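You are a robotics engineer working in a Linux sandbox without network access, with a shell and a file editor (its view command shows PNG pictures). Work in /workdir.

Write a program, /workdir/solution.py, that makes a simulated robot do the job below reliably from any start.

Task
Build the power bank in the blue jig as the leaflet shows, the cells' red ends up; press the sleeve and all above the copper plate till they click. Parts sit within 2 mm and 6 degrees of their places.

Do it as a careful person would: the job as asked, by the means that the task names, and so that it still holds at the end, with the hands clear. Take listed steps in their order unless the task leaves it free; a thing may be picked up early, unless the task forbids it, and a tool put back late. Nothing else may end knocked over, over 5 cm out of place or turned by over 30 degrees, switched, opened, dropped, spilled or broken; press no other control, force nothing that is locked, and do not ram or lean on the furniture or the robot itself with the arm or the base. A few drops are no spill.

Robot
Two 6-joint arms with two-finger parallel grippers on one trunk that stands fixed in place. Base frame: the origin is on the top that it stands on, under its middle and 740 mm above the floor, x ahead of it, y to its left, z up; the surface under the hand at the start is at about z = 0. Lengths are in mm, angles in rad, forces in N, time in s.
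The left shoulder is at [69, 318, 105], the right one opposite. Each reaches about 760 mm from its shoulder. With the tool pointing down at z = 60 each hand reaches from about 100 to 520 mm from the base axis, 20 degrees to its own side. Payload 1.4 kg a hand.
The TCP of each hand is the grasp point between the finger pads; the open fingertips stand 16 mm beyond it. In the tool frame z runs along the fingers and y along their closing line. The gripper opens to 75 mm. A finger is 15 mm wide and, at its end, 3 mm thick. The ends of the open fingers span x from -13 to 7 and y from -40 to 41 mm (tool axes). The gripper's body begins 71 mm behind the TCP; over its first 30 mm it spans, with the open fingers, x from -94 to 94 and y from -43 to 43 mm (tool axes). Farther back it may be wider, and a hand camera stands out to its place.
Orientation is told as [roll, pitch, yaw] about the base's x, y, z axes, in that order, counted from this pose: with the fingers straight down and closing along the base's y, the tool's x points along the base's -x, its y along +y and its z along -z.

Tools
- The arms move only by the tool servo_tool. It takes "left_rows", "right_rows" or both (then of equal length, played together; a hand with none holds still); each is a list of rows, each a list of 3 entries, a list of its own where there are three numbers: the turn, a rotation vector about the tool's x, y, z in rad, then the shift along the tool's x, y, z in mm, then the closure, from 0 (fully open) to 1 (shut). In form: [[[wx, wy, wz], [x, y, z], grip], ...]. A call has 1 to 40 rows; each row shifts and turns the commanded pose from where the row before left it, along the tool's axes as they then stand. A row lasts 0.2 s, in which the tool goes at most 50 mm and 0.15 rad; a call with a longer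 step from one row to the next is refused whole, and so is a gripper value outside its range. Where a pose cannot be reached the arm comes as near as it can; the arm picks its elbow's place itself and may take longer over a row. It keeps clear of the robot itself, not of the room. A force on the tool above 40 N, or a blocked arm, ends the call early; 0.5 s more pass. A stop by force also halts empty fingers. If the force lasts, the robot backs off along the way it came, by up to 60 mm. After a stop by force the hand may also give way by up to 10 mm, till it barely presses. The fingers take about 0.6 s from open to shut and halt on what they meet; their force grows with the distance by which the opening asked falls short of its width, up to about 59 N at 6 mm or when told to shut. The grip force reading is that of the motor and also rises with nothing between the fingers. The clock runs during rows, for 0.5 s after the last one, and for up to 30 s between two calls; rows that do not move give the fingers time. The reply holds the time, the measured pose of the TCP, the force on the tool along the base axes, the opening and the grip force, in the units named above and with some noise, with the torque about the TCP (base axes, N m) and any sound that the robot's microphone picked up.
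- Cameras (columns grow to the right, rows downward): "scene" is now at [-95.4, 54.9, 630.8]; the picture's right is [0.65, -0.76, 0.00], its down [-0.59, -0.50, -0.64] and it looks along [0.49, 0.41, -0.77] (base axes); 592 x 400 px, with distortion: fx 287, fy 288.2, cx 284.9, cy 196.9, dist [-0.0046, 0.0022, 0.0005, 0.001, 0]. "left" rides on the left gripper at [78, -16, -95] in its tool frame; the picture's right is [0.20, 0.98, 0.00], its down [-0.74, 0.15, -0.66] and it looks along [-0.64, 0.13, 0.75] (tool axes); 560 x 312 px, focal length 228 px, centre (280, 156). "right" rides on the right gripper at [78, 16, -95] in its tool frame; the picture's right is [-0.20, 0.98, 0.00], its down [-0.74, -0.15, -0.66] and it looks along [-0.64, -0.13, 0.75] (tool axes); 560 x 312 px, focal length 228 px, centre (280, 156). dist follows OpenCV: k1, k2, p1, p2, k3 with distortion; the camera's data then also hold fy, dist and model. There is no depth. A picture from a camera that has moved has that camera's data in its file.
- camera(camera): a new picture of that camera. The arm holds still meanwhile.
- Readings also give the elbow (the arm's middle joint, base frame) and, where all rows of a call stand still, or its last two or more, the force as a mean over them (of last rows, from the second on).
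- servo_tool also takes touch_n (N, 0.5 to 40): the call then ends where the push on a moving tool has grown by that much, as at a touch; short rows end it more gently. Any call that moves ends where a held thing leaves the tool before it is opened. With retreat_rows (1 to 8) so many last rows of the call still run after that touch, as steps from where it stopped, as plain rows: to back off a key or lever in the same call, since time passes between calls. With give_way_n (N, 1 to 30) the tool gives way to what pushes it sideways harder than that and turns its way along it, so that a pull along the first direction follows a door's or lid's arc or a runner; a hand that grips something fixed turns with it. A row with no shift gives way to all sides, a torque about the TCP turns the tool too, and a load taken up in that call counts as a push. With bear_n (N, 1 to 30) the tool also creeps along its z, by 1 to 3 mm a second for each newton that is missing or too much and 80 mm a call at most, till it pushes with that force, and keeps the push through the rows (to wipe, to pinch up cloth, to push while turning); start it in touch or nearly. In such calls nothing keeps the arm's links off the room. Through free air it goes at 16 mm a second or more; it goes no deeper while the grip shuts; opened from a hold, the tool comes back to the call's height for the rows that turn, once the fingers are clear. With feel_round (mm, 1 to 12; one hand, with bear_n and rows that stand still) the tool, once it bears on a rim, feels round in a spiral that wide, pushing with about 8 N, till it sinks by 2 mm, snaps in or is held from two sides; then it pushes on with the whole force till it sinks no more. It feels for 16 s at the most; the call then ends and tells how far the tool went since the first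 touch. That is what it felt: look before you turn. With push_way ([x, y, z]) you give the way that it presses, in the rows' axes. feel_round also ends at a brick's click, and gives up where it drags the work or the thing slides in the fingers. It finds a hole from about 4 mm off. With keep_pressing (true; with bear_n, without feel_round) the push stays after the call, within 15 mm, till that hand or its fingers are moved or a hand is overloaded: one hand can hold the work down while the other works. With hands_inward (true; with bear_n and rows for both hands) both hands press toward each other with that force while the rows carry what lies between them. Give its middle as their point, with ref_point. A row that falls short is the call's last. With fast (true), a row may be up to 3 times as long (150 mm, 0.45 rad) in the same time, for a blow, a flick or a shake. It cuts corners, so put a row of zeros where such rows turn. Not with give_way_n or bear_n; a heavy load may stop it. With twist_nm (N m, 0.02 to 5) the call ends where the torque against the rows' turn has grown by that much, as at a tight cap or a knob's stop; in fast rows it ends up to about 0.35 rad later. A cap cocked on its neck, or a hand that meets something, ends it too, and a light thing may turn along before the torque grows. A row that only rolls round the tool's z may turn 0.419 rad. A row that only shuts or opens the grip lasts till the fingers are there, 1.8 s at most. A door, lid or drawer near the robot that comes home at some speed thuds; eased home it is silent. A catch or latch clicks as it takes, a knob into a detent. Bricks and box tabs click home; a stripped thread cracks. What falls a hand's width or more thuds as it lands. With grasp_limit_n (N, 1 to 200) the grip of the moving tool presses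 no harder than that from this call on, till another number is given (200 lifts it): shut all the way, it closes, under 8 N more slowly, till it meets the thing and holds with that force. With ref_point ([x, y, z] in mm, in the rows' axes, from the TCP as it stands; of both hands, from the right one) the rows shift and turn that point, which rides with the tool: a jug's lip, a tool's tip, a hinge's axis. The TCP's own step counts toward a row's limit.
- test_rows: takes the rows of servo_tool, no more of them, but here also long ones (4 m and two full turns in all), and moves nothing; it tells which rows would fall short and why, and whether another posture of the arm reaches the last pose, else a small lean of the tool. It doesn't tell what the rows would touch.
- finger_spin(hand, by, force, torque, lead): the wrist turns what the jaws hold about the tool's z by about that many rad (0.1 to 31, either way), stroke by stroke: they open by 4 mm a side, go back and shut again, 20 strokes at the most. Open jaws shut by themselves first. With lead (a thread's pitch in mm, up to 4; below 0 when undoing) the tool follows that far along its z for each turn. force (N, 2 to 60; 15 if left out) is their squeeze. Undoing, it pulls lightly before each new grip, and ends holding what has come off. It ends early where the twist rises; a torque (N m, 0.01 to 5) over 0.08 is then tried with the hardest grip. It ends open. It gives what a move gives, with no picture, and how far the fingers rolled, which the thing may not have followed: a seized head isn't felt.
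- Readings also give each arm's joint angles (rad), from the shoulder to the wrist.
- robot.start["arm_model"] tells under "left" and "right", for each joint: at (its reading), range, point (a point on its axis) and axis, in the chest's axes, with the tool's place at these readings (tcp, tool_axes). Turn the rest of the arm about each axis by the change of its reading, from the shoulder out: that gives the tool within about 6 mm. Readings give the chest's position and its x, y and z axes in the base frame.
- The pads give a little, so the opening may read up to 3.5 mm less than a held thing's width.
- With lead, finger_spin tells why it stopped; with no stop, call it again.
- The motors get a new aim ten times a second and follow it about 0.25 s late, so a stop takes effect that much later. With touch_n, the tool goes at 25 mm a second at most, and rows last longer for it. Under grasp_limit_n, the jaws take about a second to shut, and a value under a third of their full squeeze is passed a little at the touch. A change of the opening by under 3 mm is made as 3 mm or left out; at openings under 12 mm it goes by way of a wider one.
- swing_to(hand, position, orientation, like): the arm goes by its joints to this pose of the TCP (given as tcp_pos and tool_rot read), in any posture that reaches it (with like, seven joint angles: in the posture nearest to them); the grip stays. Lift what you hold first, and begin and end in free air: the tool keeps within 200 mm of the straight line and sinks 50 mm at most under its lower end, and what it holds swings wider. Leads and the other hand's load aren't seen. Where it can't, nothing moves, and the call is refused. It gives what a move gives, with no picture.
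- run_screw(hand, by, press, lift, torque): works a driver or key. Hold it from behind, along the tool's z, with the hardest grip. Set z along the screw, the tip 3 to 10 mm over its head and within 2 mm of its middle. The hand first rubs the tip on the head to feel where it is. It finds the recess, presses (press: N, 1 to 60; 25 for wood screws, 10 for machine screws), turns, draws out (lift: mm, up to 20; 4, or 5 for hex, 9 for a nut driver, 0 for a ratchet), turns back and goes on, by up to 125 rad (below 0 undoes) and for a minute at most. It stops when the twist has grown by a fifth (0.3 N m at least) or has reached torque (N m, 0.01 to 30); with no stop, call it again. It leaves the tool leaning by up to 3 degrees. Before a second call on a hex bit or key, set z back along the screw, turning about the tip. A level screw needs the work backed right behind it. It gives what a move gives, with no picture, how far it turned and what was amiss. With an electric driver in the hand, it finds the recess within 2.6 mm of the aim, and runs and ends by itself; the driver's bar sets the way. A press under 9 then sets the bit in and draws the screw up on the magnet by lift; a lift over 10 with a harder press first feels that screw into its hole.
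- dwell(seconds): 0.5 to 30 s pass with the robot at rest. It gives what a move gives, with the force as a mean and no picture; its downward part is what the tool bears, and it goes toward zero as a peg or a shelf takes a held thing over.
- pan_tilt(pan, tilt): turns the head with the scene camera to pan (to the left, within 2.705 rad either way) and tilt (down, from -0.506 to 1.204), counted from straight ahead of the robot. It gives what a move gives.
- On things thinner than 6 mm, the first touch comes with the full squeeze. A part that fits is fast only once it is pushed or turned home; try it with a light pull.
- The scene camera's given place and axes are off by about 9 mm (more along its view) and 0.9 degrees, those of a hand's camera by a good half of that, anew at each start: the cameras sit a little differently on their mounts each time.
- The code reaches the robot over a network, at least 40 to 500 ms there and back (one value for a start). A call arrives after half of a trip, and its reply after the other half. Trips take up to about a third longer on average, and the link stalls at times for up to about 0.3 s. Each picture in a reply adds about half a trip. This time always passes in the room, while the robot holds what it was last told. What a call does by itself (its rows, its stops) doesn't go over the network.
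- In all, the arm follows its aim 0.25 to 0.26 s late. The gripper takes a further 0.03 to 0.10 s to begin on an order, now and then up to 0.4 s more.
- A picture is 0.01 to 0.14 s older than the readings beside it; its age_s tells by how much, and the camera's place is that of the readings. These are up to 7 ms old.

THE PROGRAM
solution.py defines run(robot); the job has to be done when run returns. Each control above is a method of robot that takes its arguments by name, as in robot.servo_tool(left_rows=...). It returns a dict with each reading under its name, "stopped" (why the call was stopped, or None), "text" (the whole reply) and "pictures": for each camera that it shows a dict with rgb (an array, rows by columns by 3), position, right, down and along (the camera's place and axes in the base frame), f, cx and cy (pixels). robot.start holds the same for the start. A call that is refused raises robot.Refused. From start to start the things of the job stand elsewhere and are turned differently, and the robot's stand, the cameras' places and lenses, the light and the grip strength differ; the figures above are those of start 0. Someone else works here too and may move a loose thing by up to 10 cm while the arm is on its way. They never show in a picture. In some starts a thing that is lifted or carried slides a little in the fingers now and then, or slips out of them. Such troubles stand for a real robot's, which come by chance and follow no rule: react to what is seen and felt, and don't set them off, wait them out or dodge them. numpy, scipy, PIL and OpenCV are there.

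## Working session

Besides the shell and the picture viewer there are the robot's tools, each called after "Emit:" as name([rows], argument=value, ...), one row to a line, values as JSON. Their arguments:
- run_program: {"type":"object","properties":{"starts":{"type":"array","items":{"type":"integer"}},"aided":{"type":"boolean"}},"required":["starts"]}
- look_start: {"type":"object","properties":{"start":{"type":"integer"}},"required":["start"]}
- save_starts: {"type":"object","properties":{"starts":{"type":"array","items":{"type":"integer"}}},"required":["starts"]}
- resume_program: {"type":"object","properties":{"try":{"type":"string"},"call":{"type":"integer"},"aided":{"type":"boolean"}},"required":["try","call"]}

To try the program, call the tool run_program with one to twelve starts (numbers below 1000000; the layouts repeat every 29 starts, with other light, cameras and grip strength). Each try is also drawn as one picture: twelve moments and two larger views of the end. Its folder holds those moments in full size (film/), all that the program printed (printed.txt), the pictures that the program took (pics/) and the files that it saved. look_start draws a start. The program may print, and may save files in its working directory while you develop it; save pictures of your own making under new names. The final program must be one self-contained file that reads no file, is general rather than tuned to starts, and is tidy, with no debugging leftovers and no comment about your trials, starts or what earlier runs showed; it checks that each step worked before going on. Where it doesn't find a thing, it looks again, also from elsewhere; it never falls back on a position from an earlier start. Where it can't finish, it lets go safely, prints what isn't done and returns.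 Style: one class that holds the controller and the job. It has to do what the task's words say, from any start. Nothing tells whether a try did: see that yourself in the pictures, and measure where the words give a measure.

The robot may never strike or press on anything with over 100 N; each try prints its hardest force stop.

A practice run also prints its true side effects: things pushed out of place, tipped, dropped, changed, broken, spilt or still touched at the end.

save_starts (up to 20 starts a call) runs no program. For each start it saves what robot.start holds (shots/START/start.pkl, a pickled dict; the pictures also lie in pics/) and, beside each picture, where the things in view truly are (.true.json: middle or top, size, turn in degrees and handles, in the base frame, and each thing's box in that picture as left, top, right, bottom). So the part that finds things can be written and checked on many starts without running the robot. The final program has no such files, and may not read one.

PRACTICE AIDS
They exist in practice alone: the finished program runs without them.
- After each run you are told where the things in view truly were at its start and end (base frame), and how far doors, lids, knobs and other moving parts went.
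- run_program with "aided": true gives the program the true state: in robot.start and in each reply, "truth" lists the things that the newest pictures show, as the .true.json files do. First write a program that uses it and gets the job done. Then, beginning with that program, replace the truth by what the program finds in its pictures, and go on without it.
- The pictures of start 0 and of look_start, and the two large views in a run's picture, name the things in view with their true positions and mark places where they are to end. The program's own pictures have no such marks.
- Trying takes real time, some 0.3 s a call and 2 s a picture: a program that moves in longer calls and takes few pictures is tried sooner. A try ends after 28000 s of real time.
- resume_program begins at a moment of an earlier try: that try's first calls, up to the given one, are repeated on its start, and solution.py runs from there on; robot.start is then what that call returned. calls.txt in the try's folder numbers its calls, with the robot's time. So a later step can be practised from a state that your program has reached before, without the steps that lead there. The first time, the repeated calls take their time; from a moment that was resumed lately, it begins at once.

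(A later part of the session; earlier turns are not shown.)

```bash
cd /workdir && sed -n 1,330p src/50_hands.py
```

```text
    # ------------------------------------------------------------------ picking

    def over(self, arm, tool):
        """The readings that have the hand over a pose, with all of it above every loose thing; or None."""
        joints = self.reach(arm, tool, 0.0)
        return None if joints is None else self.climb(arm, joints, CRUISE + 6)[-1]

    def hover(self, arm, tool):
        joints = self.over(arm, tool)
        return joints is not None and self.travel(arm, joints)

    def sink(self, arm, tool):
        """Takes the tool down to a pose, along the way on which it would climb from there."""
        joints = self.reach(arm, tool, 0.0)
        if joints is None:
            return False
        path = self.climb(arm, joints, self.lowest(arm, arm.goal) - 6)
        return self.follow(arm, self.line(arm.goal, path[-1])[1:-1:3] + path[::-1])

    def rise(self, arm, height=CRUISE + 6):
        """Lifts the hand straight up, gently at first, till it is above a height."""
        path = self.climb(arm, arm.joints, height)
        return len(path) < 2 or self.follow(arm, [path[0] * (1 - k) + path[1] * k for k in (0.2, 0.5)] + path[1:])

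    def height_over(self, arm, tool):
        return self.tool_at(arm, arm.joints)[2, 3] - tool[2, 3]

    def land(self, arm, tool, tolerance):
        """Brings the tool down on a pose, again if it comes to rest too far off; whether it got there."""
        for _ in range(4):
            moved = self.glide(arm, tool, 4)
            miss = gap(tool, self.tool_at(arm, arm.joints))[3:]
            self.say("  land", miss)
            if not moved or miss[2] > 5 or (np.abs(miss @ tool[:3, :3]) < tolerance).all():
                break
        return miss[2] < 4.5 and norm(miss[:2]) < 4

    def level_of(self, name, place):
        """The height of the level on which a part in this pose would rest."""
        middle = Z * self.models[name].top / 2
        return carry(place, middle)[2] - carry(self.rested(name, place, 0), middle)[2]

    def settled(self, view, name, place, level=None):
        """A fitted pose, moved along its line of sight till it rests: on the table unless it is clearly higher."""
        own = self.level_of(name, place)
        if level is None:
            level = own if own > 2.2 or not self.small(name) and own > -3.5 else np.clip(own, -1.0, 1.5)
        ray = carry(place, Z * self.models[name].top / 2) - view.pose[:3, 3]
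        return pose(ray * (level - own) / ray[2]) @ raised(self.rested(name, place, 0), own)

    def support(self, points):
        """The height of the table, or of what may bear a small part, under each point."""
        heights = np.zeros(len(points))
        for thing in self.things:
            if thing.name in BEARERS:
                model = self.models[thing.name]
                own = self.height_at(model, model.heights, carry(inverse(thing.pose), points))
                heights = np.maximum(heights, (own > 0) * (own + thing.pose[2, 3]))
        return heights

    def room_under(self, arm, tool):
        """How far the bare hand can sink from a pose before it meets the table or what may bear a small part."""
        joints = self.reach(arm, tool, 0.0)
        if joints is None:
            return np.inf
        balls = self.balls_of(arm, joints, arm.opening)
        return (balls[:, 2] - balls[:, 3] - self.support(balls[:, :3])).min()

    def ground(self, arm, view, name, place, tool):
        """The pose of a part too small for a picture to tell its distance, by feeling for what it rests on."""
        drop = self.room_under(arm, tool)
        if drop > 14 or self.reach(arm, raised(tool, -drop - 3), 0.0) is None or not self.glide(arm, raised(tool, 9), 7):
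            return place
        error = self.touch(arm, raised(tool, -drop), 0) + 0.3
        self.relax(arm)
        self.say("  ground", drop, error, self.level_of(name, place))
        if not -4.2 < error < 5.5:
            return place
        floors = error + np.r_[0, self.support(carry(place, [Z * self.models[name].top / 2]))]
        return self.settled(view, name, place, floors[np.abs(floors - self.level_of(name, place)).argmin()])

    def agree(self, views, name, place):
        """The pose near a given one that best explains several views of a part, with its mean quality."""
        parts, doubt, qualities = [(name, np.eye(4))], spread(2, 15, 3, 2), []
        for view in views + views[:-1]:
            others = self.before(view, parts, place, self.around(), 10)
            found = self.grade(view, parts, self.fit(view, parts, place, doubt, others), others)
            place, doubt = found.pose, found.doubt + spread(0.2, 1, 0.7, 0.5)
            qualities.append(found.quality)
        return Record(pose=place, quality=np.mean(qualities[-len(views):]))

    def wrong_end(self, views, name, place):
        """Whether the view that best shows an end of a part has the top's mark on the bottom, or none on the top."""
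        top, radius = self.models[name].top, self.models[name].half[0] - 1
        facings = [unit(view.pose[:3, 3] - carry(place, Z * top / 2)) @ place[:3, 2] for view in views]
        facing, view = max(zip(facings, views), key=lambda pair: abs(pair[0]))
        place = self.fit(view, [(name, np.eye(4))], place, spread(2, 5, 1.5, 1)).pose
        rings = carry(place, [self.spiral((share * radius,) * 3, top * (facing > 0)) for share in (0.15, 0.35, 0.65, 0.88)])
        tones = self.lookup(view.tones, self.project(view, rings.reshape(-1, 3)))[:, :2].reshape(4, -1, 2) @ MARKS[name]
        contrast = np.percentile(tones[:3], 80) - np.median(tones[3])
        self.say("  end", facing, contrast)
        return facing > 0.42 and contrast < 0.1 or facing < -0.42 and contrast > 0.18

    def put_right(self, thing, place):
        self.forget(thing, 0)
        self.add(thing.name, place, *self.unrest(thing.name))

    def stands_so(self, views, thing):
        """Whether views from two sides bear out how a round part rests; its record is put right in any case."""
        name, axis, point = thing.name, thing.pose[:3, 2], self.middle(thing) * (1, 1, 0)
        places = [thing.pose, flat(*point)] + [self.swapped(name, flat(*point))] * (name in MARKS)
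        guesses = [(place, 0) for place in places + self.fallen(name, point, np.arctan2(axis[1], axis[0]))]
        known, self.things = self.things, [other for other in self.things if other is not thing]
        places = [self.settled(view, name, found.pose) for view in views for found in self.best_fits(view, name, guesses, 12)]
        fits = [self.agree(views, name, place) for place in [thing.pose] + places]
        self.things = known
        for found in fits:
            if self.small(name) and found.pose[:3, 2] @ axis < -0.5:
                found.pose = self.swapped(name, found.pose)
        best = max(fits, key=lambda found: found.quality + 0.03 * (found.pose[:3, 2] @ axis > 0.93))
        self.say("  stands", [(round(float(r.quality), 2), round(float(r.pose[:3, 2] @ axis), 1)) for r in fits])
        if best.quality < self.models[name].fair:
            return True
        if name in MARKS and self.wrong_end(views, name, best.pose):
            best.pose = self.swapped(name, best.pose)
        best.name = name
        if best.pose[:3, 2] @ axis > 0.93:
            thing.pose = pose(self.middle(best) - self.middle(thing)) @ thing.pose
            return True
        self.say("  RIVAL")
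        self.put_right(thing, self.settled(views[-1], name, best.pose))
        return False

    def spot(self, view, thing):
        """The resting pose of a loose part as a view shows it; None, and the part is forgotten, if it is gone."""
        found, name = self.sight(view, thing), thing.name
        self.say("  spot", name, found.quality, found.share, gap(thing.pose, found.pose) * [57, 57, 57, 1, 1, 1])
        self.show(view, [found], "spot " + name)
        if found.quality < self.models[name].fair and found.score < 0.55:
            self.say("  GONE", name)
            self.forget(thing)
            return None
        return self.settled(view, name, found.pose)

    def forget(self, thing, worth=1.0):
        """Drops a part that is not where it was, and makes the table round that place worth a look."""
        if thing in self.things:
            self.things.remove(thing)
        thing.proof, self.views = -1, []
        self.interest += worth * np.exp(-(norm(self.table[:, :2] - thing.pose[:2, 3]) / 110) ** 2)

    def approach(self, plan):
        """Brings the open fingers round a part, by pictures from above and from close by; its pose, or None."""
        arm, grasp, thing = plan.arm, plan.grasp, plan.thing
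        spin, tool = inverse(thing.pose) @ plan.pick.place, plan.pick.place @ grasp.tool
        self.use(arm)
        self.set_fingers(arm, plan.pick.opening)
        restless = not PARTS[thing.name].turns and (thing.name != "cell" or self.lying(thing))
        over = self.over(arm, tool)
        views = [self.look(arm)] if over is not None and restless and self.go_round(arm, thing, over) else []
        if not self.hover(arm, tool):
            self.say("  NOWAY")
            return None
        view = self.look(arm)
        self.scan(view, thing if restless else None)
        if restless and thing in self.things and not self.stands_so(views + [view], thing):
            return None
        for height in (22, 0):
            place = self.spot(view, thing) if thing in self.things else self.forget(thing)
            if place is None:
                return None
            tool = place @ spin @ grasp.tool
            if self.reach(arm, tool, 0.0) is None or self.clearance(arm, tool, plan.pick.opening, self.obstacles(arm, [thing]), (3, 10, 25, 55)) < -1:
                self.say("  BLOCKED")
                return None
            if height and self.height_over(arm, tool) > 45:
                if not self.sink(arm, raised(tool, height)):
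                    return None
                view = self.look(arm)
        if restless:
            place = self.ground(arm, view, thing.name, place, tool)
            tool = place @ spin @ grasp.tool
        tolerance = (1.5, 1.5, 0.7 if PARTS[thing.name].level else 1.2)
        return place @ spin if self.glide(arm, raised(tool, 5 if restless else 9), 7) and self.land(arm, tool, tolerance) else None

    def pick(self, plan):
        """Takes a part into the hand and lifts it; False if it is not held."""
        arm, grasp, thing = plan.arm, plan.grasp, plan.thing
        plan.origin = self.approach(plan)
        if plan.origin is not None:
            self.set_fingers(arm, 0, grasp_limit_n=GRIP)
        if plan.origin is None or not -4.5 < arm.opening - grasp.width < 2:
            self.say("  MISSED", thing.name, arm.opening)
            self.failures.append((arm.name, plan.pick.place @ grasp.tool))
            self.set_fingers(arm, plan.pick.opening)
            self.rise(arm)
            return False
        held, planned = inverse(self.tool_at(arm, arm.joints)) @ plan.origin, inverse(grasp.tool)
        arm.held = thing.name, pose(np.where(Y, planned[:3, 3], held[:3, 3]), planned[:3, :3])
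        arm.taken, arm.width = arm.held[1], arm.opening
        self.things.remove(thing)
        self.views = []
        self.rise(arm)
        return self.holds(arm)

    def holds(self, arm):
        """Whether the hand still has its part; if not, the table under it is to be searched."""
        if arm.held and arm.opening < arm.width - 3:
            self.say("  LOST", arm.held[0])
            self.forget(Record(pose=self.tool_at(arm, arm.joints)))
            self.dropped.add(arm.held[0])
            arm.held = None
            self.mark("lost")
        return arm.held is not None

    def sight_load(self, view, arm):
        """Measures how the held part sits in the hand; far from how it was taken only on clear evidence."""
        name, start = arm.held[0], view.tool @ pose(TIP)
        parts, axes = [(name, pose(-TIP) @ arm.taken)], np.kron(np.eye(2), view.tool[:3, :3])
        small = self.small(name)
        tilts = (0.5, 0.5) if small else (min(1.5, 30 / abs(PARTS[name].tip)), 8)
        narrow, wide = (axes @ np.diag(np.r_[np.radians([0.6, tilt, 0.6]), shift, 0.6, depth] ** 2) @ axes.T
                        for tilt, shift, depth in zip(tilts, (1.2, 1.2 if small else 6), (0.8, 6)))
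        self.mask_fingers(view, 1)
        found = self.fit(view, parts, start, narrow, widths=(3, 2, 1, 0.6))
        offers = self.search(view, parts, start, 6 if small else 12, 0.15 * (not small), axes=view.tool[:3, [2, 0, 1]])
        slid = max((self.fit(view, parts, start, wide, first=first) for _, first in offers), key=lambda fit: fit.score, default=found)
        self.say("  load", name, found.score, found.count, gap(pose(TIP), inverse(view.tool) @ found.pose) * [57, 57, 57, 1, 1, 1], "wide", slid.score, slid.count, gap(pose(TIP), inverse(view.tool) @ slid.pose) * [57, 57, 57, 1, 1, 1])
        if slid.score > found.score + 0.1 + 3 / max(slid.count, 1):
            self.say("  SLID")
            found, arm.taken = slid, inverse(view.tool) @ slid.pose @ parts[0][1]
        arm.held = name, inverse(view.tool) @ found.pose @ parts[0][1]
        return found

    # ------------------------------------------------------------------ pressing

    def give(self, arm):
        """By how much the commands must lead the soft joints for the load or the fingertips to press down with 1 N."""
        points, ways, tool = self.true_chain(arm, arm.joints)
        return np.cross(ways, carry(tool, arm.held[1][:3, 3] if arm.held else TIP) - points) @ -Z / STIFFNESS

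    def bear(self, arm, tool, shifts, forces=LIGHT):
        """Leads the tool through some shifts from a pose while it presses straight down."""
        give, path = self.give(arm), [self.reach(arm, pose(shift) @ tool, 0.0) for shift in shifts]
        path = [joints + give * force for joints, force in zip(path, np.broadcast_to(forces, len(path))) if joints is not None]
        return bool(path) and self.follow(arm, path, free=False)

    def touch(self, arm, tool, height):
        """Comes down to a height over a pose and bears lightly there; the height that it sinks to, if it can."""
        moved = self.bear(arm, tool, np.outer(height + np.array([3, 1, 0, 0, 0]), Z), np.array([0, 0, 0.4, 1, 1]) * LIGHT)
        return self.height_over(arm, tool) if moved else np.inf

    def relax(self, arm):
        return self.follow(arm, list(np.linspace(arm.goal, arm.joints, 3)[1:]), free=False)

    def press(self, arm, most=np.inf):
        """Pushes straight down, harder and harder till something clicks; whether it did."""
        heard, rest = self.clicks, arm.joints
        for force in PUSHES:
            goal = arm.joints + self.give(arm) * force
            moved = self.follow(arm, [(arm.goal + goal) / 2, goal, goal], free=False)
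            self.say("    press", force, gap(self.tool_at(arm, rest), self.tool_at(arm, arm.joints))[3:], self.robot.log[-1][2][arm.name + "_force"], self.clicks - heard)
            if not moved or self.clicks > heard or force >= most:
                break
        self.follow(arm, list(np.linspace(arm.goal, rest, 4)[1:]), free=False)
        return self.clicks > heard

    @staticmethod
    def spiral(radii, height):
        """Shifts along a level spiral that takes one turn from each radius to the next."""
        turns = np.arange(1, 8 * len(radii) - 7) / 8
        radius = np.interp(turns, np.arange(len(radii)), radii)
        return np.c_[radius * np.cos(2 * np.pi * turns), radius * np.sin(2 * np.pi * turns), np.full(len(turns), height)]

    def rub(self, arm, tool, rim, level):
        """Rubs the load round on the rim of its seat, which it touches at some level, till it has clearly sunk in."""
        for radii in RUBS:
            on_rim = max(rim - 2.5, level - 2) < self.height_over(arm, tool) < rim + 4
            if not on_rim or not self.bear(arm, tool, self.spiral(radii, level + 0.3)):
                break
            self.say("    rub", radii[-1], gap(tool, self.tool_at(arm, arm.joints))[2:] * [57, 1, 1, 1] - [0, 0, 0, rim])

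    def let_go(self, arm, opening):
        """Opens the fingers on a part that no longer bears; returns its name and pose."""
        self.relax(arm)
        name, place = arm.held[0], self.tool_at(arm, arm.joints) @ arm.held[1]
        self.set_fingers(arm, opening)
        arm.held = None
        return name, place

    def put_down(self, arm, place, opening):
        """Sets the held part down at a pose and enters it there; False if it could not be done."""
        if not self.hover(arm, place @ inverse(arm.held[1])) or not self.holds(arm):
            self.say("  NOWAY")
            self.failures.append((arm.name, place @ inverse(arm.held[1])))
            return False
        view = self.look(arm)
        load = self.sight_load(view, arm)
        self.show(view, [load], "put")
        tool, level = place @ inverse(arm.held[1]), np.inf
        tool = raised(tool, max(-self.room_under(arm, tool), 0))
        if self.sink(arm, raised(tool, 9)) and self.holds(arm):
            level = self.touch(arm, tool, 0.5)
            level = self.touch(arm, tool, level - 1) if level < -2 else level
        self.say("  put", level)
        if level > 11 or not self.holds(arm):
            self.failures.append((arm.name, tool))
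            self.rise(arm)
            return False
        name, actual = self.let_go(arm, opening)
        self.add(name, self.rested(name, actual, place[2, 3] * (place[2, 3] > 12 and place[2, 2] > 0.5)), *self.unrest(name))
        self.views = []
        self.rise(arm)
        return True

    def set_aside(self, plan):
        """Frees the hand of a part that did not get to its place: where it came from, else on a free spot."""
        arm, origin = plan.arm, plan.origin
        if not self.holds(arm) or self.put_down(arm, origin, plan.pick.opening):
            return
        rest = pose(-self.middle(Record(name=plan.thing.name, pose=origin)) * (1, 1, 0) - Z * self.level_of(plan.thing.name, origin)) @ origin
        places = [(cost, flat(*point, 0, k * np.pi / 6) @ rest) for cost, point in self.free_spots(plan.thing) for k in range(12)]
        for _ in range(3):
            put = self.best_put(arm, plan.grasp, places, self.obstacles(arm), 15, 0, PLAN_LIMIT)
            if put.cost == np.inf or not self.holds(arm) or self.put_down(arm, put.place, put.opening):
                break
        if self.holds(arm):
            self.say("  ABANDON")
            tool, boxes = self.tool_at(arm, arm.joints), self.obstacles(arm)
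```

```bash
cd /workdir && sed -n 331,490p src/50_hands.py; cat src/30_motion.py
```

```text
            while (lower := self.reach(arm, raised(tool, -2), 0.0)) is not None and self.room(arm, lower, boxes) > 0:
                tool = raised(tool, -2)
            self.glide(arm, tool, 6)
            self.forget(Record(pose=self.let_go(arm, plan.pick.opening)[1]))
            self.rise(arm)

    # ------------------------------------------------------------------ seating

    def sight_stack(self, view, others):
        """The jig's pose as a view shows it by the parts on it, which have some play."""
        back = inverse(self.jig.pose)
        parts = [(part.name, back @ part.pose) for part in self.stack]
        others = others + self.before(view, parts, self.jig.pose, [(other.name, other.pose) for other in self.loose()], 5)
        whole = self.fit(view, parts, self.jig.pose, self.doubt_in(view, self.jig) + spread(0.1, 0.3, 0.7, 0.3), others, widths=(3, 2, 1, 0.6))
        own = self.fit(view, parts[1:] or parts, whole.pose, spread(0.1, 0.6, 0.8, 0.3), others)
        self.say("  stack", whole.score, whole.count, gap(self.jig.pose, whole.pose) * [57, 57, 57, 1, 1, 1], own.score, own.count, gap(whole.pose, own.pose)[2:] * [57, 1, 1, 1])
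        return own

    def aim(self, arm, offset):
        """The tool's pose that puts the held part at an offset from the jig, by a new picture."""
        view = self.look(arm)
        load = self.sight_load(view, arm)
        stack = self.sight_stack(view, [(arm.held[0], view.tool @ arm.held[1])])
        self.show(view, [load, stack], "aim " + arm.held[0])
        return stack.pose @ offset @ inverse(arm.held[1])

    def confined(self, arm, tool, offset):
        """Whether a picture shows the held part over its seat while the hand tugs it sideways."""
        level, way = self.height_over(arm, tool) + 0.3, unit(tool[:3, 0] * 0.6 + tool[:3, 1]) * (1, 1, 0)
        self.bear(arm, tool, [way * shift + Z * level for shift in (3, 6, 9, 9)], 0.7 * LIGHT)
        miss = gap(self.aim(arm, offset), self.tool_at(arm, arm.joints))[3:]
        self.say("  tug", miss)
        self.bear(arm, tool, [way * shift + Z * level for shift in (4, 0)])
        return norm(miss[:2]) < 2.2

    def reseat_load(self, arm, height):
        """Corrects a small load's place by a felt height, along the line of sight, on which a picture tells little."""
        tool = self.tool_at(arm, arm.joints)
        ray = arm.taken[:3, 3] - arm.mount[:3, 3]
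        arm.taken = pose(-ray * np.clip(height, -7, 7) / (tool[2, :3] @ ray)) @ arm.taken

    def insert(self, arm, tool, offset, width):
        """One attempt to bring the held part home from just over its seat; whether it worked."""
        name, part, heard = arm.held[0], PARTS[arm.held[0]], self.clicks
        stop = min(self.stop_over(arm, tool, width, self.obstacles(arm)), part.entry - 1.5)
        level = self.touch(arm, tool, part.entry + 0.5)
        self.say("    touch", gap(tool, self.tool_at(arm, arm.joints))[2:] * [57, 1, 1, 1] - [0, 0, 0, part.entry])
        self.rub(arm, tool, part.entry, level)
        for force in (1, 1.5, 2.5) if part.entry - stop > 4.5 else ():
            level = self.height_over(arm, tool)
            if not stop + 1.5 < level < part.entry - 1.2:
                break
            depths = np.linspace(level, stop + 2 * (stop > 7), int((level - stop) / 5) + 2)
            self.bear(arm, tool, np.vstack([np.outer(depths, Z), self.spiral((4, 0), depths[-1])]), force * LIGHT)
        level = self.height_over(arm, tool)
        self.say("  down", stop, level)
        if not self.holds(arm):
            return False
        if self.small(name):
            if self.clicks == heard and not (level < part.entry + 4 and self.press(arm, 24)):
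                self.reseat_load(arm, (level - part.entry) * (not -1.5 - 2 * (name == "button") < level - part.entry < 1.5))
            return self.clicks > heard
        if level > part.entry + 4:
            return False
        if part.click and name != "port cover":
            return self.clicks > heard or self.press(arm)
        if name in ("cell", "copper plate"):
            return level < 0.6 * part.entry
        return self.confined(arm, tool, offset)

    def work_in(self, plan, offset):
        """Brings the held part from above the stack into its seat, in several attempts; whether it is there."""
        arm, name = plan.arm, plan.thing.name
        part, tool = PARTS[name], self.aim(arm, offset)
        aside = self.jig.pose[:3, :3] @ (2, np.copysign(3, offset[1, 3]), 0) * (name == "cell")
        if aside.any():
            self.glide(arm, pose(aside + Z * self.height_over(arm, tool)) @ tool)
        self.sink(arm, pose(aside + Z * (part.entry + 6)) @ tool)
        for yaw in YAW_TRIALS if part.turns else (0, 0, 0):
            if not self.holds(arm):
                break
            tool = self.aim(arm, offset @ flat(0, 0, 0, yaw))
            self.mark("aimed " + name)
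            if self.insert(arm, tool, offset, plan.grasp.width):
                return True
            self.say("  AGAIN", name)
            self.relax(arm)
            self.glide(arm, raised(tool, max(self.height_over(arm, tool), part.entry) + 7), 4)
        return False

    def push_cover(self, arm, tool):
        """Presses the port cover home with shut fingers: it is too low to be pressed while it is held."""
        top = raised(tool, self.models["port cover"].top - PARTS["port cover"].tip)
        self.set_fingers(arm, 0)
        self.sink(arm, raised(top, 9))
        for _ in range(2):
            if self.touch(arm, top, 2) < 8 and self.press(arm):
                break
        self.rise(arm, self.stack_top() + 20)
        self.set_fingers(arm, 40)

    def seat(self, plan, seat):
        """Brings the held part to its seat, presses it if it is to click, and lets go; False if it is not there."""
        arm, name, heard = plan.arm, plan.thing.name, self.clicks
        part, offset = PARTS[name], inverse(self.jig.pose) @ seat
        above = max(self.stack_top() + 8 - seat[2, 3], part.entry + 15)
        if not self.hover(arm, raised(seat @ inverse(arm.held[1]), above)) or not self.holds(arm):
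            self.say("  NOWAY")
            self.failures.append((arm.name, seat @ plan.grasp.tool))
            return False
        home, tool = self.work_in(plan, offset), self.tool_at(arm, arm.joints)
        if not home and self.holds(arm):
            plan.refused = True
            self.rise(arm, self.stack_top() + 12)
            return False
        if home:
            self.let_go(arm, plan.put.opening)
        thing = self.add(name, seat, built=True)
        self.rise(arm, max(self.stack_top(), seat[2, 3] + self.models[name].top) + 12)
        miss = self.check(arm, thing, 0 if home else self.models[name].fair)
        if name == "port cover" and home and self.in_place(miss) and self.clicks == heard:
            self.push_cover(arm, tool)
            miss = self.check(arm, thing, 0)
        if self.in_place(miss) and (self.clicks > heard or not part.click):
            self.stack.append(thing)
            return True
        self.say("  NOT SEATED", name, miss)
        self.forget(thing)
        if miss is not None:
            self.add(name, flat(*nudge(seat, miss)[:3, 3], yaw_of(nudge(seat, miss))), *self.unrest(name))
        return False

    @staticmethod
    def in_place(miss):
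        return miss is not None and norm(miss[:2]) < 0.13 and norm(miss[3:5]) < 3.5 and -4 < miss[5] < 5.5

    def check(self, arm, thing, least):
        """How far a part that has left the hand is from its seat, by up to three views; None if none shows it."""
        parts, miss = [(thing.name, np.eye(4))], None
        for number in range(3):
            if number and not self.go_round(arm, thing, arm.joints):
                break
            view = self.look(arm)
            moved = self.sight_stack(view, [(thing.name, thing.pose)]).pose @ inverse(self.jig.pose)
            others, seat = [(part.name, moved @ part.pose) for part in self.stack], moved @ thing.pose
            near = self.grade(view, parts, self.fit(view, parts, seat, spread(2, 2, 1, 3), others, widths=(3, 2, 1, 0.6)), others)
            far = self.locate(view, parts, seat, spread(4, 4, 4, 4), 9, 0.08 * (not self.small(thing.name)), others)
            found = far if far.score > near.score + 0.2 else near
            self.say("  check", found.score, found.quality, found.count, gap(seat, found.pose) * [57, 57, 57, 1, 1, 1], far.score)
            self.show(view, [found], "check " + thing.name)
            if found.score > 0.25 and found.quality >= least:
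                miss = gap(seat, found.pose)
                if self.in_place(miss):
                    break
        return miss
    # ------------------------------------------------------------------ room

    @staticmethod
    def boxes_of(layers):
        """A shape as boxes: pose, half sizes, corner radius. A wide hollow leaves four walls."""
        hollow = [k for k in layers if k.kind == "hole" and k.length > 60 and k.low > 0]
        solids = [k for k in layers if k.kind == "solid"]
        for hole in hollow:
            body = solids.pop(0)
            end, side = (body.length - hole.length) / 2, (body.width - hole.width) / 2
            solids += [block("", end, body.width, 0, body.high, x) for x, _ in mirrored((body.length - end) / 2, 0)]
            solids += [block("", body.length, side, 0, body.high, 0, y) for _, y in mirrored(0, (body.width - side) / 2)]
        return [(pose((k.x, k.y, (k.low + k.high) / 2)), np.array([k.length, k.width, k.high - k.low]) / 2, k.corner)
                for k in solids]

    @staticmethod
    def rod(start, end, radius):
        along = unit(end - start)
        across = unit(np.cross(along, (0.1, 0.9, 0.4)))
        place = pose((start + end) / 2, np.c_[across, np.cross(along, across), along])
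        return place, np.array([radius, radius, norm(end - start) / 2 + radius]), radius

    def body_of(self, arm):
        """Boxes round an arm while it is parked."""
        points, _, tool = self.true_chain(arm, PARK)
        return [self.rod(points[k], points[k + 1], 48) for k in (1, 2, 3)] + [
            (tool @ pose((-20, 0, -135)), np.array([75, 75, 75]), 20),
            (tool @ pose((75, 0, -100)), np.array([25, 35, 25]), 0),
            (tool @ pose((-25, 0, -25)), np.array([35, 55, 42]), 0)]

    def fixtures(self, arm):
        """Boxes for the mast, the arms' posts, the other arm, the wall and the leaflets."""
        boxes = [self.rod(rod[:3], rod[3:6], rod[6] - 3) for rod in GUARD_RODS[:2]]
        boxes += [(pose((0, 0, 8)), (55, 55, 14), 55)] + self.walls
        for other in self.arms.values():
            boxes += [(pose(other.base + Z * 22), (38, 38, 22), 38), (pose(other.base + Z * 100), (52, 52, 58), 45)]
            boxes += [] if other is arm else self.body_of(other)
        return boxes

    @staticmethod
    def boxes(boxes):
        places, halves, corners = (np.array(column, float) for column in zip(*boxes))
        return Record(backs=np.linalg.inv(places), halves=halves, corners=corners)

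    def obstacles(self, arm, skip=()):
        """All that an arm has to keep off, but for the table, as arrays for `distances`."""
        return self.boxes(self.fixtures(arm) + [(thing.pose @ place, half, corner) for thing in self.things if thing not in skip
                                                for place, half, corner in self.models[thing.name].boxes])

    @staticmethod
    def measure(boxes, points, chosen=slice(None)):
        """The signed distance of each point (columns) from each box (rows)."""
        backs, corners = boxes.backs[chosen], boxes.corners[chosen, None]
        beyond = np.abs(points @ backs[:, :3, :3].transpose(0, 2, 1) + backs[:, None, :3, 3]) - boxes.halves[chosen, None]
        long, wide, high = beyond[..., 0] + corners, beyond[..., 1] + corners, beyond[..., 2]
        side = np.hypot(np.maximum(long, 0), np.maximum(wide, 0)) + np.minimum(np.maximum(long, wide), 0) - corners
        return np.hypot(np.maximum(side, 0), np.maximum(high, 0)) + np.minimum(np.maximum(side, high), 0)

    def distances(self, boxes, balls):
        """How near the balls (rows of centre and radius) come to each box that is in their range."""
        near = (self.measure(boxes, balls[::12, :3]) - balls[::12, 3]).min(1) < 70
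        return np.r_[(self.measure(boxes, balls[:, :3], near) - balls[:, 3]).min(1, initial=99), 99]

    @staticmethod
    def finger_points():
        """Points on one finger's skin, densest at the tip."""
        points = []
        for level in (17, 14, 10, 5, 0, -5, -11, -18, -27, -36, HEEL[1], -58, -69):
            front, back, inner, outer = (np.interp(1 - level, -FINGER[:, 0], FINGER[:, k]) for k in range(1, 5))
            back = HEEL[0] if level <= HEEL[1] else back
            count = int((front - back) / (3.5 + (17 - level) / 7)) + 2
            points += [(x, y, level) for x in np.linspace(front, back, count) for y in (inner, outer)]
        return np.array(points)

    def balls_of(self, arm, joints, opening, load=None):
        """Balls that cover the forearm, the hand and its load, which is a name and a pose in the tool."""
        points, ways, tool = self.true_chain(arm, joints)
        finger = self.skin + Y * opening / 2
        local = [finger, finger * (1, -1, 1)] + ([carry(load[1], self.models[load[0]].skin)] if load else [])
        fine = carry(tool, np.vstack(local))
        corner = points[3] - turn(ways[2] * np.arctan2(60, 245)) @ unit(points[3] - points[2]) * 245
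        links = np.vstack([points[2], np.linspace(corner, points[3], 6)])
        axis = unit(np.cross(np.cross(points[3] - points[2], points[4] - points[3]), points[4] - points[3]))
        return np.vstack([np.c_[links, np.full(7, 45)], np.c_[points[4] + np.outer((-1, 0, 1), axis) * 45, [38] * 3],
                          np.c_[carry(tool, PALM[:, :3]), PALM[:, 3]], np.c_[fine, np.zeros(len(fine))]])

    def room(self, arm, joints, boxes, floor=0.0):
        """The clearance of an arm, with its fingers and load as they are, at other readings."""
        balls = self.balls_of(arm, joints, arm.opening, arm.held)
        allowed = 3 * (self.guard(arm, joints, arm.opening) - 3)
        return min(self.distances(boxes, balls).min(), (balls[:, 2] - balls[:, 3]).min() - floor, allowed)

    def slop(self, arm):
        """How far the fingertips may be from where the calibration puts them."""
        levers = self.levers(arm, arm.joints, self.tool_at(arm, arm.joints)[:3, 3])[3:, :13]
        return 2 * np.trace(levers @ self.doubt[arm.slot:, arm.slot:][:13, :13] @ levers.T) ** 0.5

    def lifted(self, arm, tool, height, opening=None):
        """The tool's pose higher up, leaning and shifting as far as it must; None if there is no such pose."""
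        outward = (tool[:3, 3] - arm.base) * (1, 1, 0)
        lean, shift = (0.04, -1.5) if norm(outward) > 190 else (0.025, 2.5)
        ways = [np.r_[np.cross(unit(outward), Z) * lean, shift * unit(outward)], np.r_[0, 0, 0, 2, 0, 0]]
        leaned = (nudge(raised(tool, height), k * way) for k in range(8) for way in ways[:1 + (k > 0)])
        return next((place for place in leaned if self.reach(arm, place, 0.01, opening) is not None), None)

    def lowest(self, arm, joints):
        balls = self.balls_of(arm, joints, arm.opening, arm.held)
        return (balls[:, 2] - balls[:, 3]).min()

    def climb(self, arm, joints, height):
        """Readings that raise the hand till all of it and of its load is above a height, as far as it can."""
        path, tool = [joints], self.tool_at(arm, joints)
        while (missing := height - self.lowest(arm, path[-1])) >= 1 and len(path) < 25:
            tool = self.lifted(arm, tool, min(missing, 12))
            if tool is None:
                break
            path.append(self.reach(arm, tool, 0.01))
        return path

    @staticmethod
    def line(start, end):
        """Readings evenly spaced from one posture to another, the first left out."""
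        count = int(np.abs((end - start) * (1, 1, 0.8, 0.6, 0.5, 0.5)).max() / 0.015) + 1
        return list(np.linspace(start, end, count + 1)[1:])

    def thin(self, arm, path, step):
        """As few readings of a path as keep each row under a step; the first is left out."""
        tools = [self.chain(arm, joints)[2] for joints in path]
        kept, last = [], tools[0]
        for joints, tool, following in zip(path[1:], tools[1:], tools[2:]):
            twist = gap(last, following)
            if max(norm(twist[:3]) * 320, norm(twist[3:])) > step:
                kept, last = kept + [joints], tool
        return kept + path[1:][-1:]

    def route(self, arm, goal):
        """A free path to a posture: up, across above all loose things and down. None if there is none."""
        boxes, slop = self.obstacles(arm), min(self.slop(arm), 30)

        def free(path, margin, floor=-50.0):
            return all(self.room(arm, joints, boxes, floor) > margin for joints in path)

        for height in CRUISE + slop + np.array([12, 45, 80]):
            ends = [self.climb(arm, joints, height) for joints in (arm.joints, goal)]
            if not all(free(end[1:], min(self.room(arm, end[0], boxes), 5) - 2) for end in ends):
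                continue
            start, end = ends[0][-1], ends[1][-1]
            margin = min(6 + slop, *(self.room(arm, joints, boxes, CRUISE) - 1 for joints in (start, end)))
            for attempt in range(25):
                via = (start + end) / 2 + attempt ** 0.5 * self.chance.normal(0, 0.07, 6) * (1, 1, 1, 1, 1, 2)
                via = np.clip(via, JOINT_LOW + 0.03, JOINT_HIGH - 0.03)
                across = self.line(start, via) + self.line(via, end)
                if free(across[::-2], margin, CRUISE):
                    up, down = self.thin(arm, ends[0], 26), self.thin(arm, ends[1][::-1], 26)
                    return up + up[-1:] + self.thin(arm, [start] + across, 42) + [end][:len(down)] + down
        return None

    # ------------------------------------------------------------------ motion

    def read(self, reply):
        self.clicks += any(sound in str(reply.get("heard")) for sound in ("snap", "click"))
        for name, arm in self.arms.items():
            axes = Rotation.from_euler("xyz", reply[f"{name}_tool_rot"]).as_matrix() @ DOWN
            arm.told = pose(reply[f"{name}_tcp_pos"], axes)
            arm.joints, arm.opening = self.joints_for(arm, arm.told), reply[f"{name}_opening"]

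    def servo(self, arm, orders, **options):
        """Commands a series of poses; False if they were cut short.

        Rows count to 0.1 mm, so each makes up for the last one's rounding."""
        rows = []
        for order in orders:
            twist = gap(arm.order, order)
            for left in range(int(max(norm(twist[:3]) / 0.148, norm(twist[3:]) / 49)) + 1, 0, -1):
                spin, shift = gap(arm.order, order).reshape(2, 3) @ arm.order[:3, :3] / left
                rows.append([spin.round(4).tolist(), shift.round(1).tolist(), arm.grip])
                arm.order = arm.order @ pose(rows[-1][1], turn(rows[-1][0]))
        for first in range(0, len(rows), 40):
            reply = self.robot.servo_tool(**{f"{arm.name}_rows": rows[first:first + 40]}, **options)
            self.read(reply)
            if reply["stopped"] or any("out of reach" in key for key in reply):
                self.lose_track(arm)
                return False
        return True

    @staticmethod
    def lose_track(arm):
        """Takes the readings for the commanded pose, which is no longer known."""
        arm.order, arm.goal, arm.slack, arm.tracked, arm.trust = arm.told, arm.joints, np.zeros(6), False, 1.0

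    def regain_track(self, arm):
        """Makes the commanded pose known again by naming one outright; the hand must be in free air."""
        place = arm.told[:3, 3].round(1)
        angles = Rotation.from_matrix(arm.told[:3, :3] @ DOWN).as_euler("xyz").round(3)
        try:
            reply = self.robot.swing_to(hand=arm.name, position=place.tolist(), orientation=angles.tolist(),
                                        like=np.insert(arm.joints, 2, 0).tolist())
        except self.robot.Refused:
            return
        self.read(reply)
        self.lose_track(arm)
        if not reply["stopped"]:
            arm.order, arm.tracked = pose(place, Rotation.from_euler("xyz", angles).as_matrix() @ DOWN), True
            arm.goal, arm.sag, arm.trust = self.joints_for(arm, arm.order), np.zeros(6), 0.5

    def follow(self, arm, path, free=True, **options):
        """Plays a path of readings, with commands that lead them by the joints' friction and sag.

        The sag is learnt from paths that end in free air. Returns whether it ran to its end."""
        arm.trust = 0.5 if np.abs(path[-1] - arm.goal).max() > 0.2 else max(0.2, arm.trust / (1 + arm.trust))
        orders = []
        for joints in path:
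            arm.slack = np.clip(arm.slack + 2 * (joints - arm.goal), -FRICTION, FRICTION)
            arm.goal = joints
            orders.append(self.chain(arm, np.clip(joints + arm.slack + arm.sag, JOINT_LOW + 0.01, JOINT_HIGH - 0.01))[2])
        if not self.servo(arm, orders, **options):
            return False
        arm.sag = arm.sag + free * arm.trust * np.clip(arm.goal - arm.joints, -0.02, 0.02)
        return True

    def glide(self, arm, tool, step=10.0, **options):
        """Takes the tool straight to a true pose; False if that is out of reach or it is stopped."""
        start = self.tool_at(arm, arm.goal)
        twist = gap(start, tool)
        count = int(max(norm(twist[:3]) * 150, norm(twist[3:])) / step) + 1
        path = [self.reach(arm, nudge(start, twist * k / count), 0.0) for k in range(1, count + 1)]
        return all(joints is not None for joints in path) and self.follow(arm, path, **options)

    def set_fingers(self, arm, opening, **options):
        arm.grip = float(np.clip(1 - opening / 75, 0, 1))
        return self.servo(arm, [arm.order], **options)

    def travel(self, arm, goal):
        """Takes the arm to a posture by a free path; False if there is none or it is stopped."""
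        path = self.route(arm, goal)
        if path is None or not self.follow(arm, path):
            return False
        if not arm.tracked:
            self.regain_track(arm)
        return True

    def park(self, arm):
        if np.abs(arm.joints - PARK).max() > 0.05 and not (arm.studied and self.travel(arm, PARK)):
            path = self.climb(arm, arm.joints, 2 * CRUISE) if arm.studied else [arm.joints]
            self.follow(arm, self.thin(arm, path + self.line(path[-1], PARK), 42))
            self.regain_track(arm)
```

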